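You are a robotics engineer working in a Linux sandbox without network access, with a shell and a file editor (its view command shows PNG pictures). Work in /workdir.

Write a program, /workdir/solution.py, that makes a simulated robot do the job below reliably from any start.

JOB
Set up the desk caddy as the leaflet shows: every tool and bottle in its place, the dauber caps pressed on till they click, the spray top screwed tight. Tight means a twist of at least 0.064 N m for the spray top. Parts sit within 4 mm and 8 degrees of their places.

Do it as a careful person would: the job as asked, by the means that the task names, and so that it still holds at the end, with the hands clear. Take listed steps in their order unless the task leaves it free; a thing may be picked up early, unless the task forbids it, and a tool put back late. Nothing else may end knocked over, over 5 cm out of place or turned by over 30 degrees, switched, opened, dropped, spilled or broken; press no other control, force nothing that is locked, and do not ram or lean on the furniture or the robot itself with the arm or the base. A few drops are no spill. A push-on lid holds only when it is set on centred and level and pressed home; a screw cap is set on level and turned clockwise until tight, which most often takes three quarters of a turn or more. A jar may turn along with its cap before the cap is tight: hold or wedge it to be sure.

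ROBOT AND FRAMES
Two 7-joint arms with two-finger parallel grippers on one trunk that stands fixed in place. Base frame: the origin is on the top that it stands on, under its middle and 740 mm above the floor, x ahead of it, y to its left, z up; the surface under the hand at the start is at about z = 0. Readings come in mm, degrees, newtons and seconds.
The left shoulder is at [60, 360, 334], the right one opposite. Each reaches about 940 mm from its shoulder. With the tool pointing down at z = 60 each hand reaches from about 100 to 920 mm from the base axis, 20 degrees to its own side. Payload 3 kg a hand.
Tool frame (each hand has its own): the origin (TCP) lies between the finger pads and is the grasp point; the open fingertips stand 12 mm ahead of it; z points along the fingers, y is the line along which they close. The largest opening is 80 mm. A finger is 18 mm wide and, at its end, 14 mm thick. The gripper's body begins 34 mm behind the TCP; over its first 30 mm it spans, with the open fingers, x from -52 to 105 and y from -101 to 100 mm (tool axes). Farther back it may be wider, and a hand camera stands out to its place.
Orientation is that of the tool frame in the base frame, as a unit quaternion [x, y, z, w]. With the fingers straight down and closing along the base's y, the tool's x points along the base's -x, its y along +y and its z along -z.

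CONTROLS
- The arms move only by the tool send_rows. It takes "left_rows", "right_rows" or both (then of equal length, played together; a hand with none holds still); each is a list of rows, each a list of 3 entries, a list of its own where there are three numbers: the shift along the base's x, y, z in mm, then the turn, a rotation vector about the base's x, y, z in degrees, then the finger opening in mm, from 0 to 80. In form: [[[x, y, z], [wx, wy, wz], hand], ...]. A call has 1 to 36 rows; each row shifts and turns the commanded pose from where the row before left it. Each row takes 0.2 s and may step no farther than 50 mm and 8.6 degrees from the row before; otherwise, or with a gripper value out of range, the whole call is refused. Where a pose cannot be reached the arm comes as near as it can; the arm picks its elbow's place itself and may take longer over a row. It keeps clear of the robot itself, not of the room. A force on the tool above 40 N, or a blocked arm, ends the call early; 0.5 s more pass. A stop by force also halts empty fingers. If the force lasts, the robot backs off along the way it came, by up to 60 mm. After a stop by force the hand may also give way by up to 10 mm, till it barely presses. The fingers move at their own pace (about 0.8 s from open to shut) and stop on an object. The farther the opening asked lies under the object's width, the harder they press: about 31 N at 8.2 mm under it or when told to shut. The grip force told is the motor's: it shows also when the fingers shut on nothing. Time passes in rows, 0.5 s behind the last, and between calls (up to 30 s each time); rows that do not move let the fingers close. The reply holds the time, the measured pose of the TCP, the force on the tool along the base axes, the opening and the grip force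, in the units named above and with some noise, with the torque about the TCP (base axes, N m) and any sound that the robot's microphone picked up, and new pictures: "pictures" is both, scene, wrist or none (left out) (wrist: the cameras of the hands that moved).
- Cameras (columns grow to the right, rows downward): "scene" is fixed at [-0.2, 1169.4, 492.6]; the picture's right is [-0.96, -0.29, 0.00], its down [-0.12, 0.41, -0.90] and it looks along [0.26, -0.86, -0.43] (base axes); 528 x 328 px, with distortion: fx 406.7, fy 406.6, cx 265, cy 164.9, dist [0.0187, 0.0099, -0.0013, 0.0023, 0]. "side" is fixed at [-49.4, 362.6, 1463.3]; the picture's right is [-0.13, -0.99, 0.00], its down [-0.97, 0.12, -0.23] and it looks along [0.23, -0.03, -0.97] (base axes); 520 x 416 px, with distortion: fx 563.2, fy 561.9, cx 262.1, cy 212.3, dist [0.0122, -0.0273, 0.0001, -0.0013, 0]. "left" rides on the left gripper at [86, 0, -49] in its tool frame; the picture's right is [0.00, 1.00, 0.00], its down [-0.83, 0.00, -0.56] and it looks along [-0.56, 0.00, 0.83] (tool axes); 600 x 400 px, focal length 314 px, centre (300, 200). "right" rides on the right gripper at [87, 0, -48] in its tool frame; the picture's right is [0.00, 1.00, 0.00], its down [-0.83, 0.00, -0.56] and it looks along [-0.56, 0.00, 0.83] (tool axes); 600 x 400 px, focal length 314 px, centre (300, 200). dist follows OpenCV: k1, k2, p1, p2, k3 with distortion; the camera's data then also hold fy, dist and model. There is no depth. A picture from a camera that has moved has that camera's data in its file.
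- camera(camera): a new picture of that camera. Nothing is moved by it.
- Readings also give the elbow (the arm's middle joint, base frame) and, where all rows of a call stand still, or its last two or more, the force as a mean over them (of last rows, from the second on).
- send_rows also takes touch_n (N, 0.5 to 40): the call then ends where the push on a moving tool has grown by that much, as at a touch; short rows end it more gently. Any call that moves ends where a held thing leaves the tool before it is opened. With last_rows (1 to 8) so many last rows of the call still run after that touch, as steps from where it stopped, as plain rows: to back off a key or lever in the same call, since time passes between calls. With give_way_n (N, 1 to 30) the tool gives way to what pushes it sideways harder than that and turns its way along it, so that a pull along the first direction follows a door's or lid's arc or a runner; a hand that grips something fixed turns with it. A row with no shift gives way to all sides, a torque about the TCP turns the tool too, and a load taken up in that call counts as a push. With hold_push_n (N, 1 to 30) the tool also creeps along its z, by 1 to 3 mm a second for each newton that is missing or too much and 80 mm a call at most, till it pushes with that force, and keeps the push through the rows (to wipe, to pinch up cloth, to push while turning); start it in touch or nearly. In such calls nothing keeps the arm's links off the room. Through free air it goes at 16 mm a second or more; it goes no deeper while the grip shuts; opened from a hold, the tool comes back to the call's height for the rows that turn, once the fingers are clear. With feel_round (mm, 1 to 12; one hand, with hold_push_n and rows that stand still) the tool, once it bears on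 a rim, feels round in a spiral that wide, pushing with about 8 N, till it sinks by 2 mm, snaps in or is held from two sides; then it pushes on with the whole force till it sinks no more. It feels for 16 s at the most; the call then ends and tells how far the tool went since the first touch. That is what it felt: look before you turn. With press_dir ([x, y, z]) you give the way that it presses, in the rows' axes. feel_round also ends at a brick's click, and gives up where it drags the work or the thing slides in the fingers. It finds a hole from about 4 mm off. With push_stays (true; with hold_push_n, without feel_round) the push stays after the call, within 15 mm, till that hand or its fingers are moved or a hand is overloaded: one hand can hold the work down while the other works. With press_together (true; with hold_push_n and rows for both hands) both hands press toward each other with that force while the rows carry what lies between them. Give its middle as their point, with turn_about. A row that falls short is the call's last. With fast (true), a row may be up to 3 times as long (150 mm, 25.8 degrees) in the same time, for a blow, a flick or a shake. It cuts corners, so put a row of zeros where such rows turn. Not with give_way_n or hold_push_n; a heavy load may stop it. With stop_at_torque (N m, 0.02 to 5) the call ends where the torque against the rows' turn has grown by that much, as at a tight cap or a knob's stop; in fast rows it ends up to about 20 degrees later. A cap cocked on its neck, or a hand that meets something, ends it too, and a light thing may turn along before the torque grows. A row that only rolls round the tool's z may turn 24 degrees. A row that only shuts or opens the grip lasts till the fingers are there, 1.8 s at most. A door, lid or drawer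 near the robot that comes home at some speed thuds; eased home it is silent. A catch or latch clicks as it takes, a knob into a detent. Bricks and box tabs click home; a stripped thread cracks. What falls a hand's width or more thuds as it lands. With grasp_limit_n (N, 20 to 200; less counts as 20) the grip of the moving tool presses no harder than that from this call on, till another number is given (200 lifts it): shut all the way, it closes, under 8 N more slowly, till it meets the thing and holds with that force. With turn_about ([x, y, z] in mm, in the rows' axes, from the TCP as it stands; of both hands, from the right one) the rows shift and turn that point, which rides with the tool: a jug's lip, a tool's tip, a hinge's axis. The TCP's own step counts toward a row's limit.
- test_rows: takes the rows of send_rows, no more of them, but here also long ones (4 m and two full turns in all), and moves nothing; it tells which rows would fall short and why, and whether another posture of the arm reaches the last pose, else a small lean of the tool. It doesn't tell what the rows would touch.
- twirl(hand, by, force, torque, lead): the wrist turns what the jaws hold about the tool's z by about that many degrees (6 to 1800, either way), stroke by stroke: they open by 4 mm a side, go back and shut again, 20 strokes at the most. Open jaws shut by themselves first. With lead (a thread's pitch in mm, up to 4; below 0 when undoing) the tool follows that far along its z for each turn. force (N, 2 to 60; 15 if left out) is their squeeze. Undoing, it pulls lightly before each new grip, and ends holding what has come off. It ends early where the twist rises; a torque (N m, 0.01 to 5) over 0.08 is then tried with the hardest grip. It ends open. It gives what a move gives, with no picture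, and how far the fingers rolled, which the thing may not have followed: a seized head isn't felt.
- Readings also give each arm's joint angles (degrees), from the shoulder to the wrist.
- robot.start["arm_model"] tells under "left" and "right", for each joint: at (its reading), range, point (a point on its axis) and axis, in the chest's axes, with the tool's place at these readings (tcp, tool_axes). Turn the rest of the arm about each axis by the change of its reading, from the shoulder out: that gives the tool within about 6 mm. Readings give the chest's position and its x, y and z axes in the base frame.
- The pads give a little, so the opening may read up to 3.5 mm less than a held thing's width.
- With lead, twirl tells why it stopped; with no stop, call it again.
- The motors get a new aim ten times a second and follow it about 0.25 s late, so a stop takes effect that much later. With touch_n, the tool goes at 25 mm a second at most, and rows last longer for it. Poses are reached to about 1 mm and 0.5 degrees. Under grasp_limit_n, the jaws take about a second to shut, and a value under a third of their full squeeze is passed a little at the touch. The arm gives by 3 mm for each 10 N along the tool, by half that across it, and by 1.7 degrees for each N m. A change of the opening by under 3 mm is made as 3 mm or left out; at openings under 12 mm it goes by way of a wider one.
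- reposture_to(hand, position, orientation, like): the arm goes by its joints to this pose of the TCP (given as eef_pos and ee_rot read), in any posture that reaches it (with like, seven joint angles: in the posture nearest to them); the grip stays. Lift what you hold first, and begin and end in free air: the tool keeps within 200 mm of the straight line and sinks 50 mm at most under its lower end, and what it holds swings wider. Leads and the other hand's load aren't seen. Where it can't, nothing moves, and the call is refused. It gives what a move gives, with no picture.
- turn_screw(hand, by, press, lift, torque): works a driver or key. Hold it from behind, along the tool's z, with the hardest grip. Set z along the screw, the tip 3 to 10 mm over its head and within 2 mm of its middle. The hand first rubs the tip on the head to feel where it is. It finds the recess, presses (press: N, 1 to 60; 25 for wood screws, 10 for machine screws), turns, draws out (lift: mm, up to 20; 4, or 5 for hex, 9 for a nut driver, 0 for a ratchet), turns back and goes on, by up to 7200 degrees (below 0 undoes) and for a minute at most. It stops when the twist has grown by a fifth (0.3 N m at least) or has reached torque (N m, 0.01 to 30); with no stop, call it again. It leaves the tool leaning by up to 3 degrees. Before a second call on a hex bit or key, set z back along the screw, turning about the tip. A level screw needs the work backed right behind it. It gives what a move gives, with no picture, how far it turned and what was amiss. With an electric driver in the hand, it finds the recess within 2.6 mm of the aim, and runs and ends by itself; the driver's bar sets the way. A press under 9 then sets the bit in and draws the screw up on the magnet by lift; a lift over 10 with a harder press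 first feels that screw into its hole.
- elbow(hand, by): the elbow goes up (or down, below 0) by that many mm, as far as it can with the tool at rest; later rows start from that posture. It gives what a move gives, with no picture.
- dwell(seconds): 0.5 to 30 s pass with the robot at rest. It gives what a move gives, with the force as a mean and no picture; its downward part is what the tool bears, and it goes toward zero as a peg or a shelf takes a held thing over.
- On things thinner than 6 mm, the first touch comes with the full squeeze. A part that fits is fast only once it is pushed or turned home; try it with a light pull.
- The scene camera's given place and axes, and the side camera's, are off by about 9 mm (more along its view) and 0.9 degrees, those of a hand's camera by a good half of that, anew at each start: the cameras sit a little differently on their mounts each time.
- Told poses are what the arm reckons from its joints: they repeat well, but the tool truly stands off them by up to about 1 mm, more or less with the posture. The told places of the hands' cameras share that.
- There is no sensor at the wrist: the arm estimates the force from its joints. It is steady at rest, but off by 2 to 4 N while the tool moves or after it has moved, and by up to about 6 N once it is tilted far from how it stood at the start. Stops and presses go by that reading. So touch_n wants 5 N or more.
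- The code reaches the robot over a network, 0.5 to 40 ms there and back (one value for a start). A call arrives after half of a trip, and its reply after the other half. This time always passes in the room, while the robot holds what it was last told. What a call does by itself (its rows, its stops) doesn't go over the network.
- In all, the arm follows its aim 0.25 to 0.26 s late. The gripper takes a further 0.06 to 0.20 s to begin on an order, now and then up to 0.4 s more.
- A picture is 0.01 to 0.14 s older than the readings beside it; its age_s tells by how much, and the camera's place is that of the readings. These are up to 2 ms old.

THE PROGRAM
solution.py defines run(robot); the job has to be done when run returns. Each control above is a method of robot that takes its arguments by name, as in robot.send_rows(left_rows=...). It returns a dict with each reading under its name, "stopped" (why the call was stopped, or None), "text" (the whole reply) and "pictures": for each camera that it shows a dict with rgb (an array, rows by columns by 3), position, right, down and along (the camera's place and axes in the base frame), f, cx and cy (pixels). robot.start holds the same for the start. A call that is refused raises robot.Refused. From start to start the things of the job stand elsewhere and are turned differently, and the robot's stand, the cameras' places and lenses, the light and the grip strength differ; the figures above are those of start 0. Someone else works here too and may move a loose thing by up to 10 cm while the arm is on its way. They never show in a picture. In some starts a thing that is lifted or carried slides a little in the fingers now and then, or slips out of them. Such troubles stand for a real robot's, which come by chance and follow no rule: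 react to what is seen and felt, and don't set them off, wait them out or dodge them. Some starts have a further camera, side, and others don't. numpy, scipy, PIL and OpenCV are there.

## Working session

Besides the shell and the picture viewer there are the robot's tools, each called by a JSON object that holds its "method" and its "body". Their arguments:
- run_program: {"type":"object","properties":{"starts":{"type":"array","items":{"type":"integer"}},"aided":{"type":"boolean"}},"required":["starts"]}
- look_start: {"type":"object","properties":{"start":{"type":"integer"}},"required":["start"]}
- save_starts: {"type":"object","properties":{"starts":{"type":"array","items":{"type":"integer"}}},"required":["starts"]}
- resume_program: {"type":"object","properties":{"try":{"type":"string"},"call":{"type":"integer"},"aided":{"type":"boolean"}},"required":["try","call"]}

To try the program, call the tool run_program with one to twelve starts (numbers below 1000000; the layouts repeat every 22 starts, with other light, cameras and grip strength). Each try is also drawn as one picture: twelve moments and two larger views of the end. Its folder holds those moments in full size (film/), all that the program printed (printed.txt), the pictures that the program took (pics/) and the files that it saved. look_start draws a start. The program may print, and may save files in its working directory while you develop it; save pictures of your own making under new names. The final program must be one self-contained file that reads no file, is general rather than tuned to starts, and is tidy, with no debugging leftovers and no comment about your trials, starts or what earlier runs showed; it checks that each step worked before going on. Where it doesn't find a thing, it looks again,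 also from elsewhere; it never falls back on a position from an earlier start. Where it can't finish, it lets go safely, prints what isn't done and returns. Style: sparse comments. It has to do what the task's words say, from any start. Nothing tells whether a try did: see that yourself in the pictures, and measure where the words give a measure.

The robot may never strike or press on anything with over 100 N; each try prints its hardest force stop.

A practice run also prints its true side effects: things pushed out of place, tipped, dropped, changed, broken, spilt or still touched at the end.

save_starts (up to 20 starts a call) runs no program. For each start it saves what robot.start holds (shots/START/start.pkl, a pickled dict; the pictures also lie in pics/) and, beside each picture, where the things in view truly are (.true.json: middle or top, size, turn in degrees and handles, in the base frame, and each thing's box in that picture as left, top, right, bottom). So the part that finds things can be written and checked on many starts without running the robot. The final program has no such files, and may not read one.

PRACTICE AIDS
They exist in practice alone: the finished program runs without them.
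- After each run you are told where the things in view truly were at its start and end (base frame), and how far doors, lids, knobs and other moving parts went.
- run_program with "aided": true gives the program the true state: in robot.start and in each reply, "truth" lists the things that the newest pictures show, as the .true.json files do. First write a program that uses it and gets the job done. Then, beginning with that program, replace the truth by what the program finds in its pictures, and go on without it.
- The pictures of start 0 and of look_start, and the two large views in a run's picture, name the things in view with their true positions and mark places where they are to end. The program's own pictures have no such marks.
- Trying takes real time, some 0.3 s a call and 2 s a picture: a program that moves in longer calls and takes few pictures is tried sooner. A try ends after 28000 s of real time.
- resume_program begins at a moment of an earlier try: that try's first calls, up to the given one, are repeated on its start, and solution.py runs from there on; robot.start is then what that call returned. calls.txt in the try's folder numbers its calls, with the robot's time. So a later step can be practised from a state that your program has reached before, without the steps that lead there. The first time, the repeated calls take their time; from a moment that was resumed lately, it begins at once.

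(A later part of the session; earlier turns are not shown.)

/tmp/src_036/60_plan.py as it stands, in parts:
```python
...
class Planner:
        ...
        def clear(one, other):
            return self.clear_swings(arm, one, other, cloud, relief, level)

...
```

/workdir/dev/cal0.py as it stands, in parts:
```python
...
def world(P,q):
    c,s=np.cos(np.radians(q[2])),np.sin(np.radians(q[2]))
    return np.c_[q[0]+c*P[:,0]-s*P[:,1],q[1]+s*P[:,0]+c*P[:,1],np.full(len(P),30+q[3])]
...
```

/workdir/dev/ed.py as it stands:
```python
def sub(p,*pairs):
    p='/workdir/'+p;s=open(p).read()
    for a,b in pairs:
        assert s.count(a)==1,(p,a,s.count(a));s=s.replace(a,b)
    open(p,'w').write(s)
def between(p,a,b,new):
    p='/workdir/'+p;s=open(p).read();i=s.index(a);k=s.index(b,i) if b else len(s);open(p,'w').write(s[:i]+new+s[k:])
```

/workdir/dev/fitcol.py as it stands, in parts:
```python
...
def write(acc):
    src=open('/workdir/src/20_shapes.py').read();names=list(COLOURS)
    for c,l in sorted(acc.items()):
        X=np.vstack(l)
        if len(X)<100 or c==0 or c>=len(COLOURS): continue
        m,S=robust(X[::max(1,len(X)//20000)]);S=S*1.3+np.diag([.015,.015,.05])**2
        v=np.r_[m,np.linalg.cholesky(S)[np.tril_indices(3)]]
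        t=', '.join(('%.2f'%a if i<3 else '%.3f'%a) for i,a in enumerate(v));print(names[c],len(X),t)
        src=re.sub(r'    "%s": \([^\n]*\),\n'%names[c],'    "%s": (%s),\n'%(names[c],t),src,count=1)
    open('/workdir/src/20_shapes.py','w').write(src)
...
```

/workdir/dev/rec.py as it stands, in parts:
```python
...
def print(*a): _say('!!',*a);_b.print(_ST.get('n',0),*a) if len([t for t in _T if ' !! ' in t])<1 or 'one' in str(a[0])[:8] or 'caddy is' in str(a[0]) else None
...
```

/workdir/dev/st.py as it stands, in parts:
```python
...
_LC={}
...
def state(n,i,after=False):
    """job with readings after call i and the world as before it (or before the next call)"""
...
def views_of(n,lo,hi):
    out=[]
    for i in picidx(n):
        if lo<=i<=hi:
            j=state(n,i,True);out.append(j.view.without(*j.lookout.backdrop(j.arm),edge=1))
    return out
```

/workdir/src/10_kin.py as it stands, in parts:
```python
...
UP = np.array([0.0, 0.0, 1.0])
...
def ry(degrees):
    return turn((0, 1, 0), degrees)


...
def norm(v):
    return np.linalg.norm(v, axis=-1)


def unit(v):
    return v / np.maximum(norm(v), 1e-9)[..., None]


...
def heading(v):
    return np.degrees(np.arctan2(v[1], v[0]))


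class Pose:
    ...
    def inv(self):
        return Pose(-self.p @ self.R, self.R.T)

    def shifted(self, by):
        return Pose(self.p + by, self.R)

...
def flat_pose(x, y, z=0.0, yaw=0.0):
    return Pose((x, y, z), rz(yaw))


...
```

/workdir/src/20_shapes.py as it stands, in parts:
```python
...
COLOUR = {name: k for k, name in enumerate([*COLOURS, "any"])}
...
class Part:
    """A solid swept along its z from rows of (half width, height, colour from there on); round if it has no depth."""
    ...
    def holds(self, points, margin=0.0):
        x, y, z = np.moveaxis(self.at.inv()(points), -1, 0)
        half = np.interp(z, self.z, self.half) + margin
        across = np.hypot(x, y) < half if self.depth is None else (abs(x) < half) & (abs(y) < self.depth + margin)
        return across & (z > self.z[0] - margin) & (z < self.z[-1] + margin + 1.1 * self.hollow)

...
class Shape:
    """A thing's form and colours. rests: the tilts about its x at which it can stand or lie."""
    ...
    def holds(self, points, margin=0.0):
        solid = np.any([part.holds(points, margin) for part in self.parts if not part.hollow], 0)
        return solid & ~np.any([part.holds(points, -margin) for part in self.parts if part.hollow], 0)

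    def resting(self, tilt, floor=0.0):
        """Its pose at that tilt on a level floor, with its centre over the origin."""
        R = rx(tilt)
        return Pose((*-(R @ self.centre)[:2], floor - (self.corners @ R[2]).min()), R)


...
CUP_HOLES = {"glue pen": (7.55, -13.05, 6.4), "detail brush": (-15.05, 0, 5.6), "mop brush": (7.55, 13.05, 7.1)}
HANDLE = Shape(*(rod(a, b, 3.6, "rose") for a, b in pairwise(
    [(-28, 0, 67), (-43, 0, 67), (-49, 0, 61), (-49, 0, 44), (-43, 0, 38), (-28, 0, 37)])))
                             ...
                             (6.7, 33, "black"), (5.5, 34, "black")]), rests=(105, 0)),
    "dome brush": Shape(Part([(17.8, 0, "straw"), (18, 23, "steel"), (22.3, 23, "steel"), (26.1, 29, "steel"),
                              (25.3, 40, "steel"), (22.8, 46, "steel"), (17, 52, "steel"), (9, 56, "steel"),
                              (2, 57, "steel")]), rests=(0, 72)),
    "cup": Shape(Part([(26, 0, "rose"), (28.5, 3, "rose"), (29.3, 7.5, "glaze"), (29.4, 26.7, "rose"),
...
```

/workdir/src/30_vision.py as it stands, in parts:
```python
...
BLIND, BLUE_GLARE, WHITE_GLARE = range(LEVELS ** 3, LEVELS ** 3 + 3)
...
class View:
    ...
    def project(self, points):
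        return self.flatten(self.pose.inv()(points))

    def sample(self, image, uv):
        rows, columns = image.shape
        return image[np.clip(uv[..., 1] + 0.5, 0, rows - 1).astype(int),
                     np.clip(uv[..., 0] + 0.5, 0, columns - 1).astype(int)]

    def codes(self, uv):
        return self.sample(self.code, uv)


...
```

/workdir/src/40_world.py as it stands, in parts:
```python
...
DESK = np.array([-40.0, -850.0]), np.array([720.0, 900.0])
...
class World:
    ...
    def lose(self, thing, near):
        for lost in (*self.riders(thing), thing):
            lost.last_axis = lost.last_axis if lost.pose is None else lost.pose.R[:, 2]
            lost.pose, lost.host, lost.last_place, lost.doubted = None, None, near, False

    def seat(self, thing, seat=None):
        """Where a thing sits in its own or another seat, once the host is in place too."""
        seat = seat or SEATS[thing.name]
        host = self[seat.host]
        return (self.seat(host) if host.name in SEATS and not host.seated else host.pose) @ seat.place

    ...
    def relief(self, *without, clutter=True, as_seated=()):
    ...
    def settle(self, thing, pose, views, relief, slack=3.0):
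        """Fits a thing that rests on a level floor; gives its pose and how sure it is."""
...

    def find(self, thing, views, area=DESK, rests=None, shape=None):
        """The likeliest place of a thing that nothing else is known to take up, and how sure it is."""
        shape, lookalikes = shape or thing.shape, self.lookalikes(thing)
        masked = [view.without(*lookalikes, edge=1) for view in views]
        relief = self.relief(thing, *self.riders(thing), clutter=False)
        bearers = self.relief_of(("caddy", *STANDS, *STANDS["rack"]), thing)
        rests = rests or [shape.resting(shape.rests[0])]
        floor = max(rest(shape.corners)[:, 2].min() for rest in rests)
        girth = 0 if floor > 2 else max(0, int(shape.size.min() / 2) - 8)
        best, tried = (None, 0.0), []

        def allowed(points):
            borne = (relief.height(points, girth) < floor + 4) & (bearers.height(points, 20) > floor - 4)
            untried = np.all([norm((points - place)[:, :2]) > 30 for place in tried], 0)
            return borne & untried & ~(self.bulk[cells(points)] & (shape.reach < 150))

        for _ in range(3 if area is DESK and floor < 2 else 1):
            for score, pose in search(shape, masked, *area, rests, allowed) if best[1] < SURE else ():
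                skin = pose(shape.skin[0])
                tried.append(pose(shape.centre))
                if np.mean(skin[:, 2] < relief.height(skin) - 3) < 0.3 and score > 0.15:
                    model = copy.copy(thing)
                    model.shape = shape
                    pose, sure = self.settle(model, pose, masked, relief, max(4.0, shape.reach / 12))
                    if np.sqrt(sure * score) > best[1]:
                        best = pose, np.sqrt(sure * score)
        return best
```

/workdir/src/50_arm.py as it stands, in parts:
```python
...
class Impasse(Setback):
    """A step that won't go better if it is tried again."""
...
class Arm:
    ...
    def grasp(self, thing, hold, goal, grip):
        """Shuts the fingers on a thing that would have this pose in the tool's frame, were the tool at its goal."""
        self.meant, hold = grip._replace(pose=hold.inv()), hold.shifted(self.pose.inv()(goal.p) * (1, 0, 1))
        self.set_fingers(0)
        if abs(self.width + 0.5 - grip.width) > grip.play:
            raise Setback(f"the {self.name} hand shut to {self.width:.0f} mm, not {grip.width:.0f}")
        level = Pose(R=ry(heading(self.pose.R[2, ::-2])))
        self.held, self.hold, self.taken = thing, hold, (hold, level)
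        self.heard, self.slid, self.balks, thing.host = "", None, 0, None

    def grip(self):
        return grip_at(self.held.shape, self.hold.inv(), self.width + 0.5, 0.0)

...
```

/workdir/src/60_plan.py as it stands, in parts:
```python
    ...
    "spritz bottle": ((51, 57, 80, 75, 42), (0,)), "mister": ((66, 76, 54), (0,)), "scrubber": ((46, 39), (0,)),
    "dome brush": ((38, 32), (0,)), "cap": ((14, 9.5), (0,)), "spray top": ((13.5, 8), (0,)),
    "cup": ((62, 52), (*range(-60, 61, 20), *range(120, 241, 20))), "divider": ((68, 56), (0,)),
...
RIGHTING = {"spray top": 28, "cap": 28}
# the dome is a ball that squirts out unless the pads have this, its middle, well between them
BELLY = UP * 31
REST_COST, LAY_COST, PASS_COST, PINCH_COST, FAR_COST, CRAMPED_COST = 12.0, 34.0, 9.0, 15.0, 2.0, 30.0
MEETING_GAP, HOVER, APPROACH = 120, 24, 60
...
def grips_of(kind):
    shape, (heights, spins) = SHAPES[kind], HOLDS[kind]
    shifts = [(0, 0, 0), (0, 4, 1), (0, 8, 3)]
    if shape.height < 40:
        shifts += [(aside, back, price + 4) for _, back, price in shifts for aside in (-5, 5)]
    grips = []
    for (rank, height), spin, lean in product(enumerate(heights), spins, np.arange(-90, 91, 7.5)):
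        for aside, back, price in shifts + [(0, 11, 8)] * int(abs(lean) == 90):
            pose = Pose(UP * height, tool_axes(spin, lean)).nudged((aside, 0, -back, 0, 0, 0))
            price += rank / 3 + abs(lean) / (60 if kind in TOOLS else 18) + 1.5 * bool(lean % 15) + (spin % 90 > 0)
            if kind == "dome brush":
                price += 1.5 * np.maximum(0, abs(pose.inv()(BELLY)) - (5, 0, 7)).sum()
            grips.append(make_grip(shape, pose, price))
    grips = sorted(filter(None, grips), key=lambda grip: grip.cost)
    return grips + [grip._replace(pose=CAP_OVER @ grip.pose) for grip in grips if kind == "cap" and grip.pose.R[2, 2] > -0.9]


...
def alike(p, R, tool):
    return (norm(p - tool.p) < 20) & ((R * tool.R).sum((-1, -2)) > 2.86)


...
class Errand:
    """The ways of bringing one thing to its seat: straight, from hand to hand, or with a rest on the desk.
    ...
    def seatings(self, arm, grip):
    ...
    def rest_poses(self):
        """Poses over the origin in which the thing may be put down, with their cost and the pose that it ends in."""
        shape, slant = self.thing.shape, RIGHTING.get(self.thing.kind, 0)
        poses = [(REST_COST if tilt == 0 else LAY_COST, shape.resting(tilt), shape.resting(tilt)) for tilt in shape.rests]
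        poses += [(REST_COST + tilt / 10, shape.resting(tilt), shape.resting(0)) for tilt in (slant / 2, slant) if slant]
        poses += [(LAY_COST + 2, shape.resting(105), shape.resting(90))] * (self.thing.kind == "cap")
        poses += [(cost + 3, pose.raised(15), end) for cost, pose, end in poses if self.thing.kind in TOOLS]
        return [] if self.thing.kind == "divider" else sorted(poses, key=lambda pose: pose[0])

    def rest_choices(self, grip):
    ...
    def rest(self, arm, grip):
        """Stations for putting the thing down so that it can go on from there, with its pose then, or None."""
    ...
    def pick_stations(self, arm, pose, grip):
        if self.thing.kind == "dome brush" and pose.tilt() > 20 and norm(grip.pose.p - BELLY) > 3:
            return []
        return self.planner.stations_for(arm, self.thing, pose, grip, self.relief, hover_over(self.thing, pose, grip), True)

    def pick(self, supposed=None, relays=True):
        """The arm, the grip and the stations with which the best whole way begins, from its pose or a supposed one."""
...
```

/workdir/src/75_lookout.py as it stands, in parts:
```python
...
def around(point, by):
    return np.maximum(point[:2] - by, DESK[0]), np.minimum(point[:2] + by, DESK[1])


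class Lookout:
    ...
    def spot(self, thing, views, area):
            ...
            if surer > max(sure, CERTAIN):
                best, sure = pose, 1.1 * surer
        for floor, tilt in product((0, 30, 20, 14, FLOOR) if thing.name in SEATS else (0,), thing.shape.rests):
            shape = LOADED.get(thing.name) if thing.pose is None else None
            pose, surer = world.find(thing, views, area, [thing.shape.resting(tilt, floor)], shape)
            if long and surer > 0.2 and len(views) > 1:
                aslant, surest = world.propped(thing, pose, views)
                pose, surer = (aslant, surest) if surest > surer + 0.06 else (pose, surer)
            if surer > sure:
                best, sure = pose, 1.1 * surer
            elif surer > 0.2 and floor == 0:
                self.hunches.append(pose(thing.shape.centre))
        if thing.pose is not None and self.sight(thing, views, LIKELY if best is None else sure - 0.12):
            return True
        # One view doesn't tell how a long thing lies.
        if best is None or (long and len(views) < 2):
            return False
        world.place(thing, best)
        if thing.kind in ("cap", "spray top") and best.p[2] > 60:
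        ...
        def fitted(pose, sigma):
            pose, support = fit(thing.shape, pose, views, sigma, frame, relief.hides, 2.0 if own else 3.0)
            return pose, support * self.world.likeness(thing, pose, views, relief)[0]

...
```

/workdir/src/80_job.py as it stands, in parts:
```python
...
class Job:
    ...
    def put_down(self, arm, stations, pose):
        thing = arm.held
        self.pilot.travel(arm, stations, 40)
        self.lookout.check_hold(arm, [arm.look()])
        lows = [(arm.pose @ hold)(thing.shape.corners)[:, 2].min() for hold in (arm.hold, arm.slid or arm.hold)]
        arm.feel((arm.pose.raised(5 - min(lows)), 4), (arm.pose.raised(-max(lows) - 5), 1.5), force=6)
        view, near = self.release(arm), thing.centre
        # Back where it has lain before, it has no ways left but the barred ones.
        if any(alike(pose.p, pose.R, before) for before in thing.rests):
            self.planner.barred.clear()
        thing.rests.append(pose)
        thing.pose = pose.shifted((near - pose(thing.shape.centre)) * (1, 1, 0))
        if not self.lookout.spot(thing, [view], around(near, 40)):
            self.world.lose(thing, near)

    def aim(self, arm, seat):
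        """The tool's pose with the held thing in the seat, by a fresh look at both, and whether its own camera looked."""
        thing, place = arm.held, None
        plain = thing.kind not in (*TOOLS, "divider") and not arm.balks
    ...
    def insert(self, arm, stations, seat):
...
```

```bash
cd /workdir && export OMP_NUM_THREADS=1 && cat > dev/t_dome.py <<'E'
from st import *
n='053_start604'
for lo,hi,near in ((661,666,(321,-10)),(675,675,(321,-10)),(747,752,(235,-13)),(755,755,(235,-13)),(766,771,(235,-18)),(774,774,(235,-18)),(780,785,(227,-18)),(792,792,(227,-18)),(798,803,(222,-17)),(806,806,(222,-17)),(812,817,(222,-17)),(833,833,(230,-15)),(834,844,(230,-15)),(847,847,(230,-15)),(857,857,(240,-12)),(860,860,(240,-12)),(870,870,(220,-20)),(873,873,(220,-20)),(907,907,(225,-20)),(911,911,(225,-20)),(643,643,(21,98))):
    V=views_of(n,lo,hi);j=state(n,hi,True);W=j.world;t=W['dome brush'];t.pose=None
    out=[]
    for tilt in (0,72,150,165,180):
        pose,s=W.find(t,V,around(np.array(near,float),100),[t.shape.resting(tilt)])
        out.append(f"t{tilt} {s:.2f} "+(str(np.round(pose(UP*31)[:2]).astype(int))+f" y{heading(pose.R[:,2]):.0f}" if pose else ''))
    print(lo,hi,len(V),' | '.join(out),flush=True)
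E
time python dev/t_dome.py; grep -n "def search" -A32 src/30_vision.py
```

```text
661 666 2 t0 0.29 [316 -11] y0 | t72 0.34 [322 -19] y-67 | t150 0.45 [323 -10] y60 | t165 0.44 [322 -10] y127 | t180 0.53 [322  -9] y-90
675 675 1 t0 0.18 [312 -16] y0 | t72 0.31 [312 -10] y179 | t150 0.37 [321 -10] y-32 | t165 0.38 [321 -11] y-25 | t180 0.40 [321 -11] y-90
747 752 2 t0 0.47 [238 -13] y0 | t72 0.40 [230 -14] y-167 | t150 0.55 [233 -14] y-153 | t165 0.41 [237 -14] y-172 | t180 0.39 [242  -9] y-90
755 755 1 t0 0.13 [251 -10] y0 | t72 0.21 [238 -19] y-80 | t150 0.25 [245 -13] y24 | t165 0.24 [246 -14] y-21 | t180 0.22 [246 -10] y-90
766 771 2 t0 0.39 [235 -18] y0 | t72 0.39 [231 -20] y-28 | t150 0.53 [232 -20] y-144 | t165 0.41 [236 -19] y-40 | t180 0.32 [243 -14] y-90
774 774 1 t0 0.14 [261 -38] y0 | t72 0.23 [226 -28] y-151 | t150 0.31 [240 -22] y-105 | t165 0.24 [245 -15] y40 | t180 0.23 [240 -14] y-90
780 785 2 t0 0.42 [227 -18] y0 | t72 0.43 [220 -18] y172 | t150 0.51 [223 -18] y-180 | t165 0.43 [229 -19] y-165 | t180 0.36 [236 -18] y-90
792 792 1 t0 0.29 [229 -17] y0 | t72 0.38 [222 -16] y-59 | t150 0.26 [228 -20] y-131 | t165 0.26 [230 -19] y104 | t180 0.26 [232 -16] y-90
798 803 2 t0 0.45 [222 -17] y0 | t72 0.41 [218 -16] y70 | t150 0.55 [219 -16] y157 | t165 0.43 [218 -16] y48 | t180 0.41 [218 -16] y-90
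806 806 1 t0 0.30 [224 -16] y0 | t72 0.35 [218 -15] y76 | t150 0.32 [218 -15] y97 | t165 0.28 [226 -14] y62 | t180 0.27 [224 -10] y-90
812 817 2 t0 0.43 [219 -17] y0 | t72 0.40 [215 -18] y-125 | t150 0.50 [216 -18] y-161 | t165 0.41 [216 -17] y116 | t180 0.40 [215 -18] y-90
833 833 1 t0 0.24 [206 -21] y0 | t72 0.46 [210 -21] y-175 | t150 0.43 [212 -20] y-159 | t165 0.41 [215 -20] y-155 | t180 0.26 [221 -16] y-90
834 844 2 t0 0.41 [212 -21] y0 | t72 0.43 [211 -21] y-132 | t150 0.53 [212 -20] y-158 | t165 0.45 [212 -20] y-64 | t180 0.46 [211 -20] y-90
847 847 1 t0 0.32 [214 -22] y0 | t72 0.43 [212 -23] y-145 | t150 0.38 [213 -18] y148 | t165 0.32 [216 -18] y107 | t180 0.37 [213 -19] y-90
857 857 1 t0 0.21 [236 -17] y0 | t72 0.28 [227 -21] y-158 | t150 0.20 [216 -22] y-103 | t165 0.17 [191 -25] y-108 | t180 0.13 [186 -28] y-90
860 860 1 t0 0.32 [224 -21] y0 | t72 0.63 [221 -21] y-160 | t150 0.20 [221 -22] y124 | t165 0.19 [231 -10] y149 | t180 0.16 [236 -13] y-90
870 870 1 t0 0.51 [221 -20] y0 | t72 0.35 [201 -28] y-32 | t150 0.27 [182 -27] y10 | t165 0.24 [173 -23] y-171 | t180 0.18 [193 -17] y-90
873 873 1 t0 0.50 [220 -21] y0 | t72 0.42 [222 -21] y-2 | t150 0.30 [222 -22] y28 | t165 0.32 [220 -21] y-97 | t180 0.31 [222 -23] y-90
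907 907 1 t0 0.33 [250 -19] y0 | t72 0.62 [259 -18] y-34 | t150 0.36 [235 -17] y5 | t165 0.28 [236 -15] y-152 | t180 0.25 [257 -19] y-90
911 911 1 t0 0.34 [252 -20] y0 | t72 0.50 [255 -20] y-2 | t150 0.24 [255 -21] y68 | t165 0.20 [241 -18] y-18 | t180 0.15 [239 -17] y-90
643 643 1 t0 0.56 [22 97] y0 | t72 0.44 [ 25 105] y-112 | t150 0.27 [ 24 102] y-17 | t165 0.29 [ 23 100] y134 | t180 0.31 [ 25 100] y-90
158:def search(shape, views, low, high, rests, allowed, keep=4):
159-    """The best allowed places for a shape within a rectangle, as (score, pose); rests are poses over the origin."""
160-    step = shape.grain
161-    grid = np.mgrid[low[0]:high[0]:step, low[1]:high[1]:step, 0:1].reshape(3, -1).T
162-    grid = grid[allowed(grid)]
163-    P, _, C = shape.skin
164-    found = []
165-    for rest in rests:
166-        anchor = P[norm(P - shape.centre).argmin()] if not shape.holds(shape.centre) else shape.centre
167-        alike = LIKENESS[:, np.flatnonzero(np.bincount(np.r_[C, DOWNCAST[C]]) > 40)].max(1)
168-        codes = np.array([view.codes(view.project(grid + rest(anchor) * UP)[0]) for view in views])
169-        evidence = alike[codes].sum(0) / ((codes != BLIND).sum(0) + 0.3)
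170-        cells = np.argsort(-evidence)[:2500]
171-        cells = grid[cells[evidence[cells] > 0.3]]
172-        span = norm((rest(shape.corners) - rest(anchor))[:, :2]).max()
173-        turning = shape.order > 0 or 1 < rest.tilt() < 179
174-        yaws = np.arange(*shape.yaws, np.clip(np.degrees(2 * step / span), 5, 30)) if turning else np.zeros(1)
175-        R = np.tile(rz(yaws), (len(cells), 1, 1))
176-        p = np.repeat(cells, len(yaws), 0) + R @ (rest.p - rest(anchor) * (1, 1, 0))
177-        R = R @ rest.R
178-        for count, left in ((30, 4000), (80, 400), (160, 300)):
179-            if len(p) > left or count == 160:
180-                score = np.concatenate([match(shape, p[i:i + 8000], R[i:i + 8000], views, count)
181-                                        for i in range(0, max(len(p), 1), 8000)])
182-                k = np.argsort(-score)[:left]
183-                p, R = p[k], R[k]
184-        sigma = (step, step, 0, 0, 0, np.degrees(1.5 * step / span) * turning)
185-        for _ in range(keep):
186-            if len(p):
187-                pose, score = polish(shape, Pose(p[0], R[0]), views, sigma, rounds=4, count=60)
188-                if shape.reach > 100 and score > 0.1:
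189-                    pose, score = polish(shape, pose, views, (10, 10, 0, 0, 0, 1.5), rounds=7, count=250)
190-                found.append((score, pose))
real	0m21.358s
user	0m21.156s
sys	0m0.216s
```

```bash
cd /workdir && export OMP_NUM_THREADS=1 && cat > dev/t_dome2.py <<'E'
from st import *
n='053_start604'
top=[(25.3, 40, "steel"), (22.8, 46, "steel"), (17, 52, "steel"), (9, 56, "steel"),(2, 57, "steel")]
M={'flat':[(17.8, 0, "straw"), (18, 23, "steel"), (25.4, 23, "steel"), (26.1, 29, "steel")]+top,
   'flat26':[(17.8, 0, "straw"), (18, 25, "steel"), (25.8, 25, "steel"), (26.1, 29, "steel")]+top,
   'taper':[(18.5, 0, "straw"), (16.5, 25, "steel"), (25.8, 25, "steel"), (26.1, 29, "steel")]+top}
sh=Shape(Part(M[sys.argv[1]]),rests=(0,72))
for lo,hi,near in ((661,666,(321,-10)),(675,675,(321,-10)),(747,752,(235,-13)),(755,755,(235,-13)),(766,771,(235,-18)),(774,774,(235,-18)),(780,785,(227,-18)),(792,792,(227,-18)),(798,803,(222,-17)),(806,806,(222,-17)),(812,817,(222,-17)),(833,833,(230,-15)),(834,844,(230,-15)),(847,847,(230,-15)),(857,857,(240,-12)),(860,860,(240,-12)),(870,870,(220,-20)),(873,873,(220,-20)),(907,907,(225,-20)),(911,911,(225,-20)),(643,643,(21,98))):
    V=views_of(n,lo,hi);j=state(n,hi,True);W=j.world;t=W['dome brush'];t.pose=None;t.shape=sh
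    out=[]
    for tilt in (0,72,135,150,180):
        pose,s=W.find(t,V,around(np.array(near,float),100),[t.shape.resting(tilt)])
        out.append(f"t{tilt} {s:.2f} "+(f"y{heading(pose.R[:,2]):4.0f}" if pose and 0<tilt<180 else ''))
    print(lo,hi,len(V),' | '.join(out),flush=True)
E
nproc; for m in flat flat26 taper; do python dev/t_dome2.py $m > /tmp/d_$m.txt & done; wait; for m in flat flat26 taper; do echo $m; cat /tmp/d_$m.txt; done
```

```text
1
flat
661 666 2 t0 0.32  | t72 0.34 y-170 | t135 0.42 y  72 | t150 0.46 y  56 | t180 0.55 
675 675 1 t0 0.14  | t72 0.32 y 125 | t135 0.32 y -38 | t150 0.44 y  -5 | t180 0.59 
747 752 2 t0 0.44  | t72 0.40 y 141 | t135 0.46 y-127 | t150 0.48 y 154 | t180 0.43 
755 755 1 t0 0.17  | t72 0.18 y-112 | t135 0.36 y 157 | t150 0.42 y 157 | t180 0.23 
766 771 2 t0 0.40  | t72 0.42 y-114 | t135 0.53 y-143 | t150 0.42 y -86 | t180 0.34 
774 774 1 t0 0.17  | t72 0.19 y -93 | t135 0.30 y 133 | t150 0.30 y-128 | t180 0.22 
780 785 2 t0 0.46  | t72 0.43 y 164 | t135 0.42 y 134 | t150 0.54 y-180 | t180 0.40 
792 792 1 t0 0.26  | t72 0.21 y -98 | t135 0.38 y -83 | t150 0.29 y 129 | t180 0.20 
798 803 2 t0 0.46  | t72 0.40 y 169 | t135 0.55 y 153 | t150 0.50 y 127 | t180 0.42 
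806 806 1 t0 0.14  | t72 0.23 y-113 | t135 0.43 y 163 | t150 0.32 y-114 | t180 0.24 
812 817 2 t0 0.43  | t72 0.44 y-145 | t135 0.47 y 141 | t150 0.51 y-175 | t180 0.44 
833 833 1 t0 0.27  | t72 0.49 y-161 | t135 0.39 y-164 | t150 0.55 y-158 | t180 0.35 
834 844 2 t0 0.39  | t72 0.44 y 145 | t135 0.60 y-159 | t150 0.60 y-160 | t180 0.43 
847 847 1 t0 0.16  | t72 0.36 y 157 | t135 0.39 y-159 | t150 0.46 y-161 | t180 0.40 
857 857 1 t0 0.23  | t72 0.39 y-161 | t135 0.23 y -99 | t150 0.20 y -95 | t180 0.12 
860 860 1 t0 0.35  | t72 0.59 y-162 | t135 0.32 y-164 | t150 0.27 y-169 | t180 0.13 
870 870 1 t0 0.50  | t72 0.40 y  39 | t135 0.30 y -34 | t150 0.26 y -35 | t180 0.19 
873 873 1 t0 0.48  | t72 0.46 y 177 | t135 0.30 y -24 | t150 0.35 y-147 | t180 0.29 
907 907 1 t0 0.31  | t72 0.57 y -30 | t135 0.34 y -14 | t150 0.39 y -19 | t180 0.22 
911 911 1 t0 0.32  | t72 0.47 y  -5 | t135 0.30 y  -9 | t150 0.27 y  13 | t180 0.16 
643 643 1 t0 0.60  | t72 0.46 y 180 | t135 0.31 y 128 | t150 0.34 y 128 | t180 0.32 
flat26
661 666 2 t0 0.33  | t72 0.42 y  77 | t135 0.42 y  -4 | t150 0.44 y -11 | t180 0.62 
675 675 1 t0 0.14  | t72 0.39 y-112 | t135 0.32 y  74 | t150 0.42 y 118 | t180 0.64 
747 752 2 t0 0.44  | t72 0.41 y-172 | t135 0.51 y-148 | t150 0.46 y 151 | t180 0.36 
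755 755 1 t0 0.14  | t72 0.29 y-136 | t135 0.33 y  -4 | t150 0.24 y  -4 | t180 0.16 
766 771 2 t0 0.42  | t72 0.40 y-123 | t135 0.51 y-151 | t150 0.57 y-143 | t180 0.40 
774 774 1 t0 0.13  | t72 0.30 y-104 | t135 0.32 y -57 | t150 0.29 y-120 | t180 0.27 
780 785 2 t0 0.42  | t72 0.45 y-172 | t135 0.47 y 153 | t150 0.43 y 134 | t180 0.41 
792 792 1 t0 0.24  | t72 0.25 y 115 | t135 0.36 y-171 | t150 0.36 y-157 | t180 0.21 
798 803 2 t0 0.46  | t72 0.43 y  72 | t135 0.55 y 155 | t150 0.46 y 109 | t180 0.43 
806 806 1 t0 0.17  | t72 0.31 y  62 | t135 0.37 y 141 | t150 0.34 y-160 | t180 0.22 
812 817 2 t0 0.43  | t72 0.47 y 164 | t135 0.44 y-108 | t150 0.55 y-171 | t180 0.44 
833 833 1 t0 0.27  | t72 0.42 y-148 | t135 0.38 y -29 | t150 0.50 y-160 | t180 0.36 
834 844 2 t0 0.39  | t72 0.45 y-139 | t135 0.60 y-158 | t150 0.62 y-159 | t180 0.45 
847 847 1 t0 0.17  | t72 0.35 y-142 | t135 0.42 y-151 | t150 0.43 y-139 | t180 0.41 
857 857 1 t0 0.25  | t72 0.29 y-139 | t135 0.26 y-163 | t150 0.22 y -97 | t180 0.13 
860 860 1 t0 0.23  | t72 0.62 y-162 | t135 0.33 y-161 | t150 0.22 y  29 | t180 0.17 
870 870 1 t0 0.55  | t72 0.46 y  41 | t135 0.31 y -80 | t150 0.25 y -83 | t180 0.20 
873 873 1 t0 0.48  | t72 0.41 y 113 | t135 0.34 y   8 | t150 0.35 y 142 | t180 0.34 
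907 907 1 t0 0.32  | t72 0.59 y -29 | t135 0.40 y -12 | t150 0.30 y -13 | t180 0.24 
911 911 1 t0 0.27  | t72 0.51 y   2 | t135 0.32 y  -6 | t150 0.27 y   2 | t180 0.18 
643 643 1 t0 0.62  | t72 0.44 y-137 | t135 0.33 y   1 | t150 0.36 y 117 | t180 0.32 
taper
661 666 2 t0 0.37  | t72 0.31 y  85 | t135 0.39 y  -8 | t150 0.40 y  54 | t180 0.55 
675 675 1 t0 0.13  | t72 0.30 y -41 | t135 0.31 y  95 | t150 0.41 y-134 | t180 0.52 
747 752 2 t0 0.44  | t72 0.39 y-109 | t135 0.49 y-167 | t150 0.41 y-112 | t180 0.42 
755 755 1 t0 0.17  | t72 0.21 y  37 | t135 0.43 y-174 | t150 0.26 y-174 | t180 0.20 
766 771 2 t0 0.37  | t72 0.34 y  40 | t135 0.45 y-159 | t150 0.54 y-146 | t180 0.39 
774 774 1 t0 0.16  | t72 0.23 y-140 | t135 0.32 y -55 | t150 0.39 y-141 | t180 0.26 
780 785 2 t0 0.44  | t72 0.42 y-173 | t135 0.45 y 165 | t150 0.55 y-178 | t180 0.41 
792 792 1 t0 0.23  | t72 0.22 y-105 | t135 0.33 y-116 | t150 0.30 y -98 | t180 0.19 
798 803 2 t0 0.46  | t72 0.41 y 126 | t135 0.48 y 147 | t150 0.55 y 157 | t180 0.39 
806 806 1 t0 0.14  | t72 0.25 y  73 | t135 0.30 y 120 | t150 0.33 y 119 | t180 0.26 
812 817 2 t0 0.44  | t72 0.46 y-166 | t135 0.46 y-127 | t150 0.41 y  68 | t180 0.42 
833 833 1 t0 0.23  | t72 0.45 y-156 | t135 0.39 y-165 | t150 0.46 y-161 | t180 0.42 
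834 844 2 t0 0.38  | t72 0.46 y-176 | t135 0.47 y-170 | t150 0.60 y-160 | t180 0.47 
847 847 1 t0 0.15  | t72 0.40 y-123 | t135 0.43 y-155 | t150 0.48 y-160 | t180 0.38 
857 857 1 t0 0.24  | t72 0.35 y-162 | t135 0.20 y -95 | t150 0.21 y -77 | t180 0.13 
860 860 1 t0 0.32  | t72 0.61 y-161 | t135 0.32 y-167 | t150 0.32 y-163 | t180 0.16 
870 870 1 t0 0.48  | t72 0.36 y  51 | t135 0.29 y -22 | t150 0.24 y -86 | t180 0.18 
873 873 1 t0 0.50  | t72 0.42 y  99 | t135 0.32 y 121 | t150 0.35 y  57 | t180 0.36 
907 907 1 t0 0.25  | t72 0.49 y -31 | t135 0.37 y -16 | t150 0.35 y -10 | t180 0.20 
911 911 1 t0 0.31  | t72 0.56 y  -0 | t135 0.30 y  -7 | t150 0.28 y   9 | t180 0.22 
643 643 1 t0 0.58  | t72 0.41 y-102 | t135 0.34 y  87 | t150 0.34 y 113 | t180 0.32 
```

```bash
cd /workdir && export OMP_NUM_THREADS=1 && cat > dev/t_dome3.py <<'E'
from st import *
n='053_start604'
top=[(25.3, 40, "steel"), (22.8, 46, "steel"), (17, 52, "steel"), (9, 56, "steel"),(2, 57, "steel")]
sh=Shape(Part([(17.8, 0, "straw"), (18, 25, "steel"), (25.8, 25, "steel"), (26.1, 29, "steel")]+top),rests=(0,72))
def roughs(pose,views):
    P,N,C=sh.skin;k=C==COLOUR['straw'];P,N=P[k],N[k]
    rests=[flat_pose(0,0,0,yaw)@sh.resting(tilt) for tilt in (0,72,135,150,165,180) for yaw in range(0,360,10 if tilt%180 else 360)]
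    poses=[r.shifted((pose(BELLY)-r(BELLY))*(1,1,0)) for r in rests];sc=np.zeros(len(poses))
    for v in views:
        px=314/norm(v.pose.p-pose(BELLY))
        g=cv2.GaussianBlur(np.log(v.rgb.mean(2,dtype=np.float32)+20),(0,0),0.4*px)
        rough=cv2.GaussianBlur(abs(g-cv2.medianBlur(cv2.GaussianBlur(g,(0,0),1.0*px),3)),(0,0),1.5*px)
        for i,p in enumerate(poses):
            ray=unit(p.inv()(v.pose.p)-P);f=(ray*N).sum(1);uv=v.project(p(P))[0]
            vis=(f>0)&~sh.holds(P[:,None]+ray[:,None]*np.geomspace(2,50,8)[:,None]).any(1)&(v.codes(uv)!=BLIND)
            sc[i]+=(f*vis*(np.minimum(v.sample(rough,uv),0.06)-0.03)).sum()
    return poses[sc.argmax()],sc.max(),sc[0]
ims=[]
for lo,hi,near in ((661,666,(321,-10)),(675,675,(321,-10)),(747,752,(235,-13)),(755,755,(235,-13)),(766,771,(235,-18)),(774,774,(235,-18)),(780,785,(227,-18)),(792,792,(227,-18)),(798,803,(222,-17)),(806,806,(222,-17)),(812,817,(222,-17)),(833,833,(230,-15)),(834,844,(230,-15)),(847,847,(230,-15)),(857,857,(240,-12)),(860,860,(240,-12)),(870,870,(220,-20)),(873,873,(220,-20)),(907,907,(225,-20)),(911,911,(225,-20)),(643,643,(21,98))):
    V=views_of(n,lo,hi);j=state(n,hi,True);W=j.world;t=W['dome brush'];t.pose=None;t.shape=sh;rel=W.relief(t,clutter=False)
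    F=[W.find(t,V,around(np.array(near,float),100),[t.shape.resting(tilt)]) for tilt in (0,72,150,180)]
    pose,s=max(F,key=lambda f:f[1]);t0=time.time()
    rests=[flat_pose(0,0,0,yaw)@sh.resting(tilt) for tilt in (135,150,165,180) for yaw in range(0,360,20 if tilt%180 else 360)]
    p1,s1=max((W.settle(t,r.shifted((pose(BELLY)-r(BELLY))*(1,1,0)),V,rel) for r in rests),key=lambda f:f[1]);t1=time.time()
    p2,r2,r0=roughs(pose,V);p2,s2=W.settle(t,p2,V,rel)
    d=lambda p:f"t{p.tilt():3.0f} y{heading(p.R[:,2]):4.0f}"
    print(lo,len(V),'find',' '.join(f'{f[1]:.2f}/{W.settle(t,f[0],V,rel)[1]:.2f}' for f in F),'| ring',d(p1),f'{s1:.2f} {t1-t0:.1f}s | rough',d(p2),f'{s2:.2f} ({r2:.2f} vs {r0:.2f}) {time.time()-t1:.1f}s',flush=True)
E
time python dev/t_dome3.py
```

```text
661 2 find 0.33/0.30 0.42/0.34 0.45/0.37 0.62/0.68 | ring t180 y -90 0.68 1.7s | rough t180 y -90 0.68 (2.50 vs -0.03) 0.2s
675 1 find 0.14/0.08 0.44/0.38 0.41/0.34 0.63/0.71 | ring t180 y -90 0.71 0.9s | rough t165 y 150 0.34 (1.19 vs 0.00) 0.1s
747 2 find 0.44/0.52 0.43/0.36 0.50/0.52 0.42/0.38 | ring t150 y-154 0.61 1.7s | rough t135 y-141 0.44 (2.68 vs 0.17) 0.2s
755 1 find 0.14/0.08 0.30/0.22 0.27/0.13 0.22/0.14 | ring t150 y-154 0.49 0.9s | rough t135 y-156 0.46 (1.23 vs 0.15) 0.1s
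766 2 find 0.39/0.43 0.35/0.28 0.58/0.58 0.40/0.34 | ring t150 y-148 0.58 1.6s | rough t135 y-142 0.50 (2.71 vs 0.23) 0.2s
774 1 find 0.15/0.08 0.30/0.23 0.32/0.21 0.26/0.17 | ring t135 y 170 0.38 0.9s | rough t135 y-168 0.26 (1.20 vs 0.13) 0.1s
780 2 find 0.44/0.48 0.45/0.37 0.57/0.55 0.42/0.38 | ring t150 y-174 0.55 1.6s | rough t135 y-172 0.50 (2.70 vs 0.20) 0.2s
792 1 find 0.13/0.06 0.31/0.21 0.42/0.41 0.20/0.12 | ring t135 y 155 0.43 0.9s | rough t135 y 177 0.39 (1.22 vs 0.15) 0.1s
798 2 find 0.46/0.50 0.44/0.36 0.60/0.62 0.44/0.41 | ring t150 y 154 0.60 1.6s | rough t135 y 163 0.52 (2.69 vs 0.18) 0.2s
806 1 find 0.19/0.13 0.34/0.31 0.38/0.33 0.23/0.13 | ring t135 y-158 0.39 0.8s | rough t135 y 155 0.29 (1.19 vs 0.17) 0.1s
812 2 find 0.45/0.45 0.46/0.40 0.57/0.57 0.44/0.39 | ring t150 y-158 0.55 1.6s | rough t135 y-152 0.52 (2.63 vs 0.15) 0.2s
833 1 find 0.27/0.26 0.45/0.38 0.35/0.22 0.34/0.29 | ring t150 y-160 0.47 0.8s | rough t135 y-157 0.31 (1.18 vs 0.00) 0.1s
834 2 find 0.39/0.36 0.44/0.35 0.61/0.62 0.44/0.32 | ring t150 y-162 0.65 1.7s | rough t150 y-160 0.62 (2.22 vs 0.02) 0.2s
847 1 find 0.15/0.07 0.37/0.25 0.51/0.49 0.40/0.31 | ring t150 y-165 0.47 0.8s | rough t135 y-149 0.38 (1.26 vs 0.00) 0.1s
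857 1 find 0.21/0.13 0.52/0.50 0.23/0.17 0.15/0.12 | ring t135 y-149 0.24 0.8s | rough t 72 y-161 0.50 (0.96 vs 0.43) 0.1s
860 1 find 0.30/0.30 0.61/0.54 0.31/0.17 0.14/0.07 | ring t150 y-149 0.29 0.9s | rough t 72 y-162 0.51 (0.71 vs 0.00) 0.1s
870 1 find 0.54/0.57 0.47/0.40 0.27/0.18 0.23/0.19 | ring t135 y  -8 0.13 0.8s | rough t  0 y   0 0.57 (0.34 vs 0.34) 0.1s
873 1 find 0.50/0.47 0.43/0.29 0.37/0.21 0.29/0.26 | ring t165 y -50 0.36 0.8s | rough t  0 y   0 0.47 (0.00 vs 0.00) 0.1s
907 1 find 0.29/0.15 0.60/0.48 0.32/0.17 0.29/0.22 | ring t135 y -10 0.31 0.8s | rough t 72 y -19 0.50 (0.00 vs -0.15) 0.1s
911 1 find 0.33/0.27 0.54/0.42 0.28/0.17 0.17/0.10 | ring t150 y  12 0.22 0.8s | rough t 72 y  -1 0.43 (0.58 vs 0.00) 0.1s
643 1 find 0.61/0.54 0.46/0.34 0.38/0.30 0.28/0.19 | ring t150 y  31 0.37 0.8s | rough t  0 y   0 0.54 (0.00 vs 0.00) 0.1s
real	0m44.755s
user	0m44.489s
sys	0m0.280s
```

```bash
cd /workdir && export OMP_NUM_THREADS=1 && mkdir -p dev/good053 && cp src/*.py dev/good053/ && python - <<'E'
import sys; sys.path.insert(0,'dev')
from ed import *
sub('src/20_shapes.py',
('''Part([(17.8, 0, "straw"), (18, 23, "steel"), (22.3, 23, "steel"), (26.1, 29, "steel"),''','''Part([(17.8, 0, "straw"), (18, 25, "steel"), (25.8, 25, "steel"), (26.1, 29, "steel"),'''),
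('''(2, 57, "steel")]), rests=(0, 72)),''','''(2, 57, "steel")]), rests=(0, 72, ON_HEAD)),'''),
('''HANDLE = Shape(''','''# the middle of the dome brush's ball, and the tilt at which it mostly settles when it lands on that
BELLY, ON_HEAD = UP * 31, 150
HANDLE = Shape('''))
sub('src/60_plan.py',
('''# the dome is a ball that squirts out unless the pads have this, its middle, well between them
BELLY = UP * 31
''',''),
('''    for (rank, height), spin, lean in product(enumerate(heights), spins, np.arange(-90, 91, 7.5)):
''','''    farthest = 165 if ON_HEAD in shape.rests else 90
    for (rank, height), spin, lean in product(enumerate(heights), spins, np.arange(-farthest, farthest + 1, 7.5)):
'''),
('''            if kind == "dome brush":
                price''','''            if kind == "dome brush":
                # A ball squirts out unless the pads have its middle well between them.
                price'''),
('''        poses = [(REST_COST if tilt == 0 else LAY_COST, shape.resting(tilt), shape.resting(tilt)) for tilt in shape.rests]
''','''        poses = [(LAY_COST + 20, shape.resting(105), shape.resting(tilt)) if tilt == ON_HEAD else
                 (LAY_COST if tilt else REST_COST, shape.resting(tilt), shape.resting(tilt)) for tilt in shape.rests]
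'''),
('''pose.tilt() > 20 and norm(grip.pose.p - BELLY) > 3''','''20 < pose.tilt() < 120 and norm(grip.pose.p - BELLY) > 3'''))
sub('src/40_world.py',
('''    def find(self, thing, views, area=DESK''','''    def rocked(self, thing, rough, views, floor):
        """Fits the dome brush on its head, about at this pose but leaning any way."""
        relief = self.relief(thing, clutter=False)
        poses = [flat_pose(0, 0, 0, yaw) @ thing.shape.resting(tilt, floor)
                 for tilt in (135, 150, 165, 180) for yaw in range(0, 360, 20 if tilt < 180 else 360)]
        poses = [pose.shifted((rough(BELLY) - pose(BELLY)) * (1, 1, 0)) for pose in poses]
        return max((self.settle(thing, pose, views, relief) for pose in poses), key=lambda fitted: fitted[1])

    def find(self, thing, views, area=DESK'''))
sub('src/75_lookout.py',
('''            if surer > sure:
                best, sure = pose, 1.1 * surer
            elif''','''            if tilt == ON_HEAD and surer > 0.2:
                pose, surer = world.rocked(thing, pose, views, floor)
            if surer > sure:
                best, sure = pose, 1.1 * surer
            elif'''))
sub('src/80_job.py',
('''        if any(alike(pose.p, pose.R, before) for before in thing.rests):
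            self.planner.barred.clear()
''','''        if returns := sum(alike(pose.p, pose.R, before) for before in thing.rests):
            self.planner.barred.clear()
'''),
('''            self.world.lose(thing, near)

    def aim''','''            self.world.lose(thing, near)
        if returns > 3:
            raise Impasse("it gets no further")

    def aim'''))
E
cat > dev/t_dome4.py <<'E'
from st import *
n='053_start604'
j=state(n,666,True);W=j.world;t=W['dome brush']
G=grips_of('dome brush');print(len(G),sorted({round(np.degrees(np.arccos(-g.pose.R[2,2]))) for g in G}))
def gd(g): return f"p{np.round(g.pose.p)} L{np.degrees(np.arccos(-g.pose.R[2,2])):.0f} c{g.cost:.1f} w{g.width:.1f}"
for tilt in (0,72,135,150,165,180):
  for xy,yaw in (((321,-10),0),((230,-15),120),((400,200),250)):
    t.pose=flat_pose(*xy,0,yaw)@t.shape.resting(tilt);t0=time.time()
    e=Errand(j.planner,t,W.seat(t));p=e.pick()
    s=f"T{tilt} {xy} {yaw}: cost {p.cost:.1f}"
    if p.arm:
        s+=f" {p.arm.name} {gd(p.grip)} choices {[(round(c),round(a.tilt())) for c,a,_ in e.rest_choices(p.grip)]}"
        r=e.rest(p.arm,p.grip) if not e.seatings(p.arm,p.grip) else None
        if r: s+=f" -> {np.round(r[1].p)} t{r[1].tilt():.0f}"
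    print(s,f'{time.time()-t0:.1f}s',flush=True)
E
time python dev/t_dome4.py
```

```text
222 [0, 8, 15, 23, 30, 38, 45, 52, 60, 68, 75, 82, 90, 98, 105, 112, 120, 128, 135, 142, 150, 158, 165]
T0 (321, -10) 0: cost 11.4 left p[ 3.  0. 41.] L45 c6.4 w51.8 choices [(12, 0), (34, 72)] 6.3s
T0 (230, -15) 120: cost 11.4 left p[ 3.  0. 41.] L45 c6.4 w51.8 choices [(12, 0), (34, 72)] 6.2s
T0 (400, 200) 250: cost 12.0 right p[ 0.  0. 38.] L0 c0.0 w51.8 choices [(12, 0)] -> [340. -20.   0.] t0 38.4s
T72 (321, -10) 0: cost 18.0 right p[ 0.  0. 32.] L52 c4.8 w51.8 choices [(12, 0), (34, 72)] -> [320. -20.   0.] t0 44.5s
T72 (230, -15) 120: cost 14.0 right p[ 0.  0. 32.] L30 c2.0 w51.8 choices [(12, 0), (34, 72)] -> [240. -20.   0.] t0 42.7s
T72 (400, 200) 250: cost inf 0.1s
T135 (321, -10) 0: cost 42.2 right p[ 0.  0. 32.] L120 c7.0 w51.8 choices [(34, 72), (54, 105)] -> [293. -20.  17.] t72 11.5s
T135 (230, -15) 120: cost 39.4 right p[ 0.  0. 32.] L90 c5.3 w51.8 choices [(34, 72), (54, 105)] -> [259. -39.  17.] t72 11.3s
T135 (400, 200) 250: cost 66.3 right p[-6.  0. 26.] L135 c11.3 w51.8 choices [(54, 105)] -> [326. -20.  54.] t150 21.6s
T150 (321, -10) 0: cost 45.8 left p[ 0.  0. 32.] L120 c7.0 w51.8 choices [(34, 72), (54, 105)] -> [293. -20.  17.] t72 10.0s
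T150 (230, -15) 120: cost 41.0 right p[ 0.  0. 32.] L120 c7.0 w51.8 choices [(34, 72), (54, 105)] -> [267. -20.  17.] t72 10.4s
T150 (400, 200) 250: cost 71.9 right p[-5.  0. 26.] L142 c13.1 w51.8 choices [(57, 105)] -> [326. -20.  54.] t150 20.8s
T165 (321, -10) 0: cost 54.4 right p[ 6.  0. 32.] L135 c10.5 w51.8 choices [(42, 72), (54, 105)] -> [330. -30.  54.] t150 23.5s
T165 (230, -15) 120: cost 50.5 right p[ 6.  0. 27.] L128 c12.5 w51.8 choices [(35, 72), (54, 105)] -> [267. -20.  17.] t72 12.5s
T165 (400, 200) 250: cost 74.0 right p[ 2.  0. 24.] L165 c12.6 w51.8 choices [(57, 105)] -> [330. -10.  54.] t150 15.5s
T180 (321, -10) 0: cost 62.8 right p[-3.  0. 29.] L135 c8.8 w51.8 choices [(54, 105)] -> [306. -20.  54.] t150 22.3s
T180 (230, -15) 120: cost 62.8 right p[-3.  0. 29.] L135 c8.8 w51.8 choices [(54, 105)] -> [250. -30.  54.] t150 23.1s
T180 (400, 200) 250: cost inf 0.3s
real	5m22.247s
user	5m21.830s
sys	0m0.192s
```

```bash
cd /workdir && export OMP_NUM_THREADS=1 && grep -n "def heading" -A3 src/10_kin.py && python - <<'E'
import sys; sys.path.insert(0,'dev')
from ed import *
sub('src/50_arm.py',
('''        level = Pose(R=ry(heading(self.pose.R[2, ::-2])))
''','''        up = self.pose.R[2]
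        level = Pose(R=ry(np.degrees(np.arctan2(up[0], up[2]))))
'''))
E
cat > dev/t_dome5.py <<'E'
from st import *
old=Shape(Part([(17.8, 0, "straw"), (18, 23, "steel"), (22.3, 23, "steel"), (26.1, 29, "steel"),(25.3, 40, "steel"), (22.8, 46, "steel"), (17, 52, "steel"), (9, 56, "steel"),(2, 57, "steel")]), rests=(0, 72))
import st
for d in sorted(glob.glob('/workdir/runs/05[23]_*')):
    n=d.split('/')[-1]
    if not glob.glob(d+'/log*') or not os.path.exists(d+'/trace.txt'): continue
    I=[int(l.split()[0]) for l in open(d+'/trace.txt') if 'sight dome' in l or 'seek [' in l and 0][:3]
    out=[]
    for i in dict.fromkeys(I):
        V=views_of(n,i,i)
        if not V: continue
        j=state(n,i,True);W=j.world;t=W['dome brush']
        if t.pose is None: continue
        rel=W.relief(t,clutter=False);new=t.shape
        p1,s1=W.settle(t,t.pose,V,rel);pr,sr=W.rocked(t,t.pose,V,0) if not t.seated else (None,0)
        t.shape=old;p0,s0=W.settle(t,t.pose,V,rel);t.shape=new
        out.append(f"{i}{'S'*t.seated}: {s0:.2f}->{s1:.2f} d{norm(p1.p-p0.p):.1f} ring {sr:.2f}")
    print(n,' | '.join(out),flush=True);st._LC.clear()
E
time python dev/t_dome5.py
```

```text
68:def heading(v):
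69-    return np.degrees(np.arctan2(v[1], v[0]))
70-
71-
052_start542 604: 0.60->0.77 d0.1 ring 0.29 | 621S: 0.43->0.61 d0.1 ring 0.00
052_start545 685: 0.56->0.58 d0.0 ring 0.40 | 696S: 0.65->0.65 d0.0 ring 0.00
052_start546 581: 0.37->0.56 d0.2 ring 0.18 | 598S: 0.42->0.71 d0.6 ring 0.00
052_start547 580: 0.57->0.72 d1.3 ring 0.16 | 587: 0.75->0.84 d0.3 ring 0.20
052_start560 598: 0.58->0.65 d0.0 ring 0.40 | 616: 0.51->0.53 d0.0 ring 0.41 | 625: 0.62->0.63 d0.0 ring 0.44
052_start564 613: 0.55->0.69 d0.4 ring 0.17 | 630S: 0.50->0.71 d0.4 ring 0.00
052_start567 629: 0.65->0.76 d0.1 ring 0.32 | 667S: 0.53->0.72 d0.3 ring 0.00
052_start568 670: 0.58->0.67 d0.2 ring 0.27 | 705S: 0.50->0.66 d0.0 ring 0.00
052_start569 634: 0.57->0.75 d0.1 ring 0.35 | 651S: 0.60->0.74 d0.3 ring 0.00
052_start572 658: 0.66->0.66 d0.0 ring 0.57 | 678S: 0.70->0.68 d0.0 ring 0.00
052_start582 655: 0.46->0.47 d0.1 ring 0.38 | 673: 0.44->0.47 d0.0 ring 0.43
053_start583 459: 0.55->0.73 d0.3 ring 0.24 | 470S: 0.41->0.71 d0.3 ring 0.00
053_start584 563: 0.60->0.75 d0.1 ring 0.21 | 579S: 0.45->0.56 d0.1 ring 0.00
053_start586 614: 0.55->0.71 d0.1 ring 0.22 | 631S: 0.43->0.71 d0.3 ring 0.00
053_start589 600: 0.43->0.68 d0.3 ring 0.21 | 659S: 0.39->0.63 d0.0 ring 0.00
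053_start590 668: 0.37->0.54 d0.1 ring 0.17 | 689S: 0.52->0.66 d1.7 ring 0.00
053_start591 685: 0.49->0.65 d0.1 ring 0.25 | 720S: 0.49->0.70 d0.1 ring 0.00
053_start594 630: 0.52->0.53 d0.1 ring 0.49 | 637: 0.58->0.69 d0.1 ring 0.37
053_start604 643: 0.50->0.54 d0.1 ring 0.36 | 675: 0.32->0.33 d0.0 ring 0.71
real	0m32.153s
user	0m30.915s
sys	0m1.083s
```

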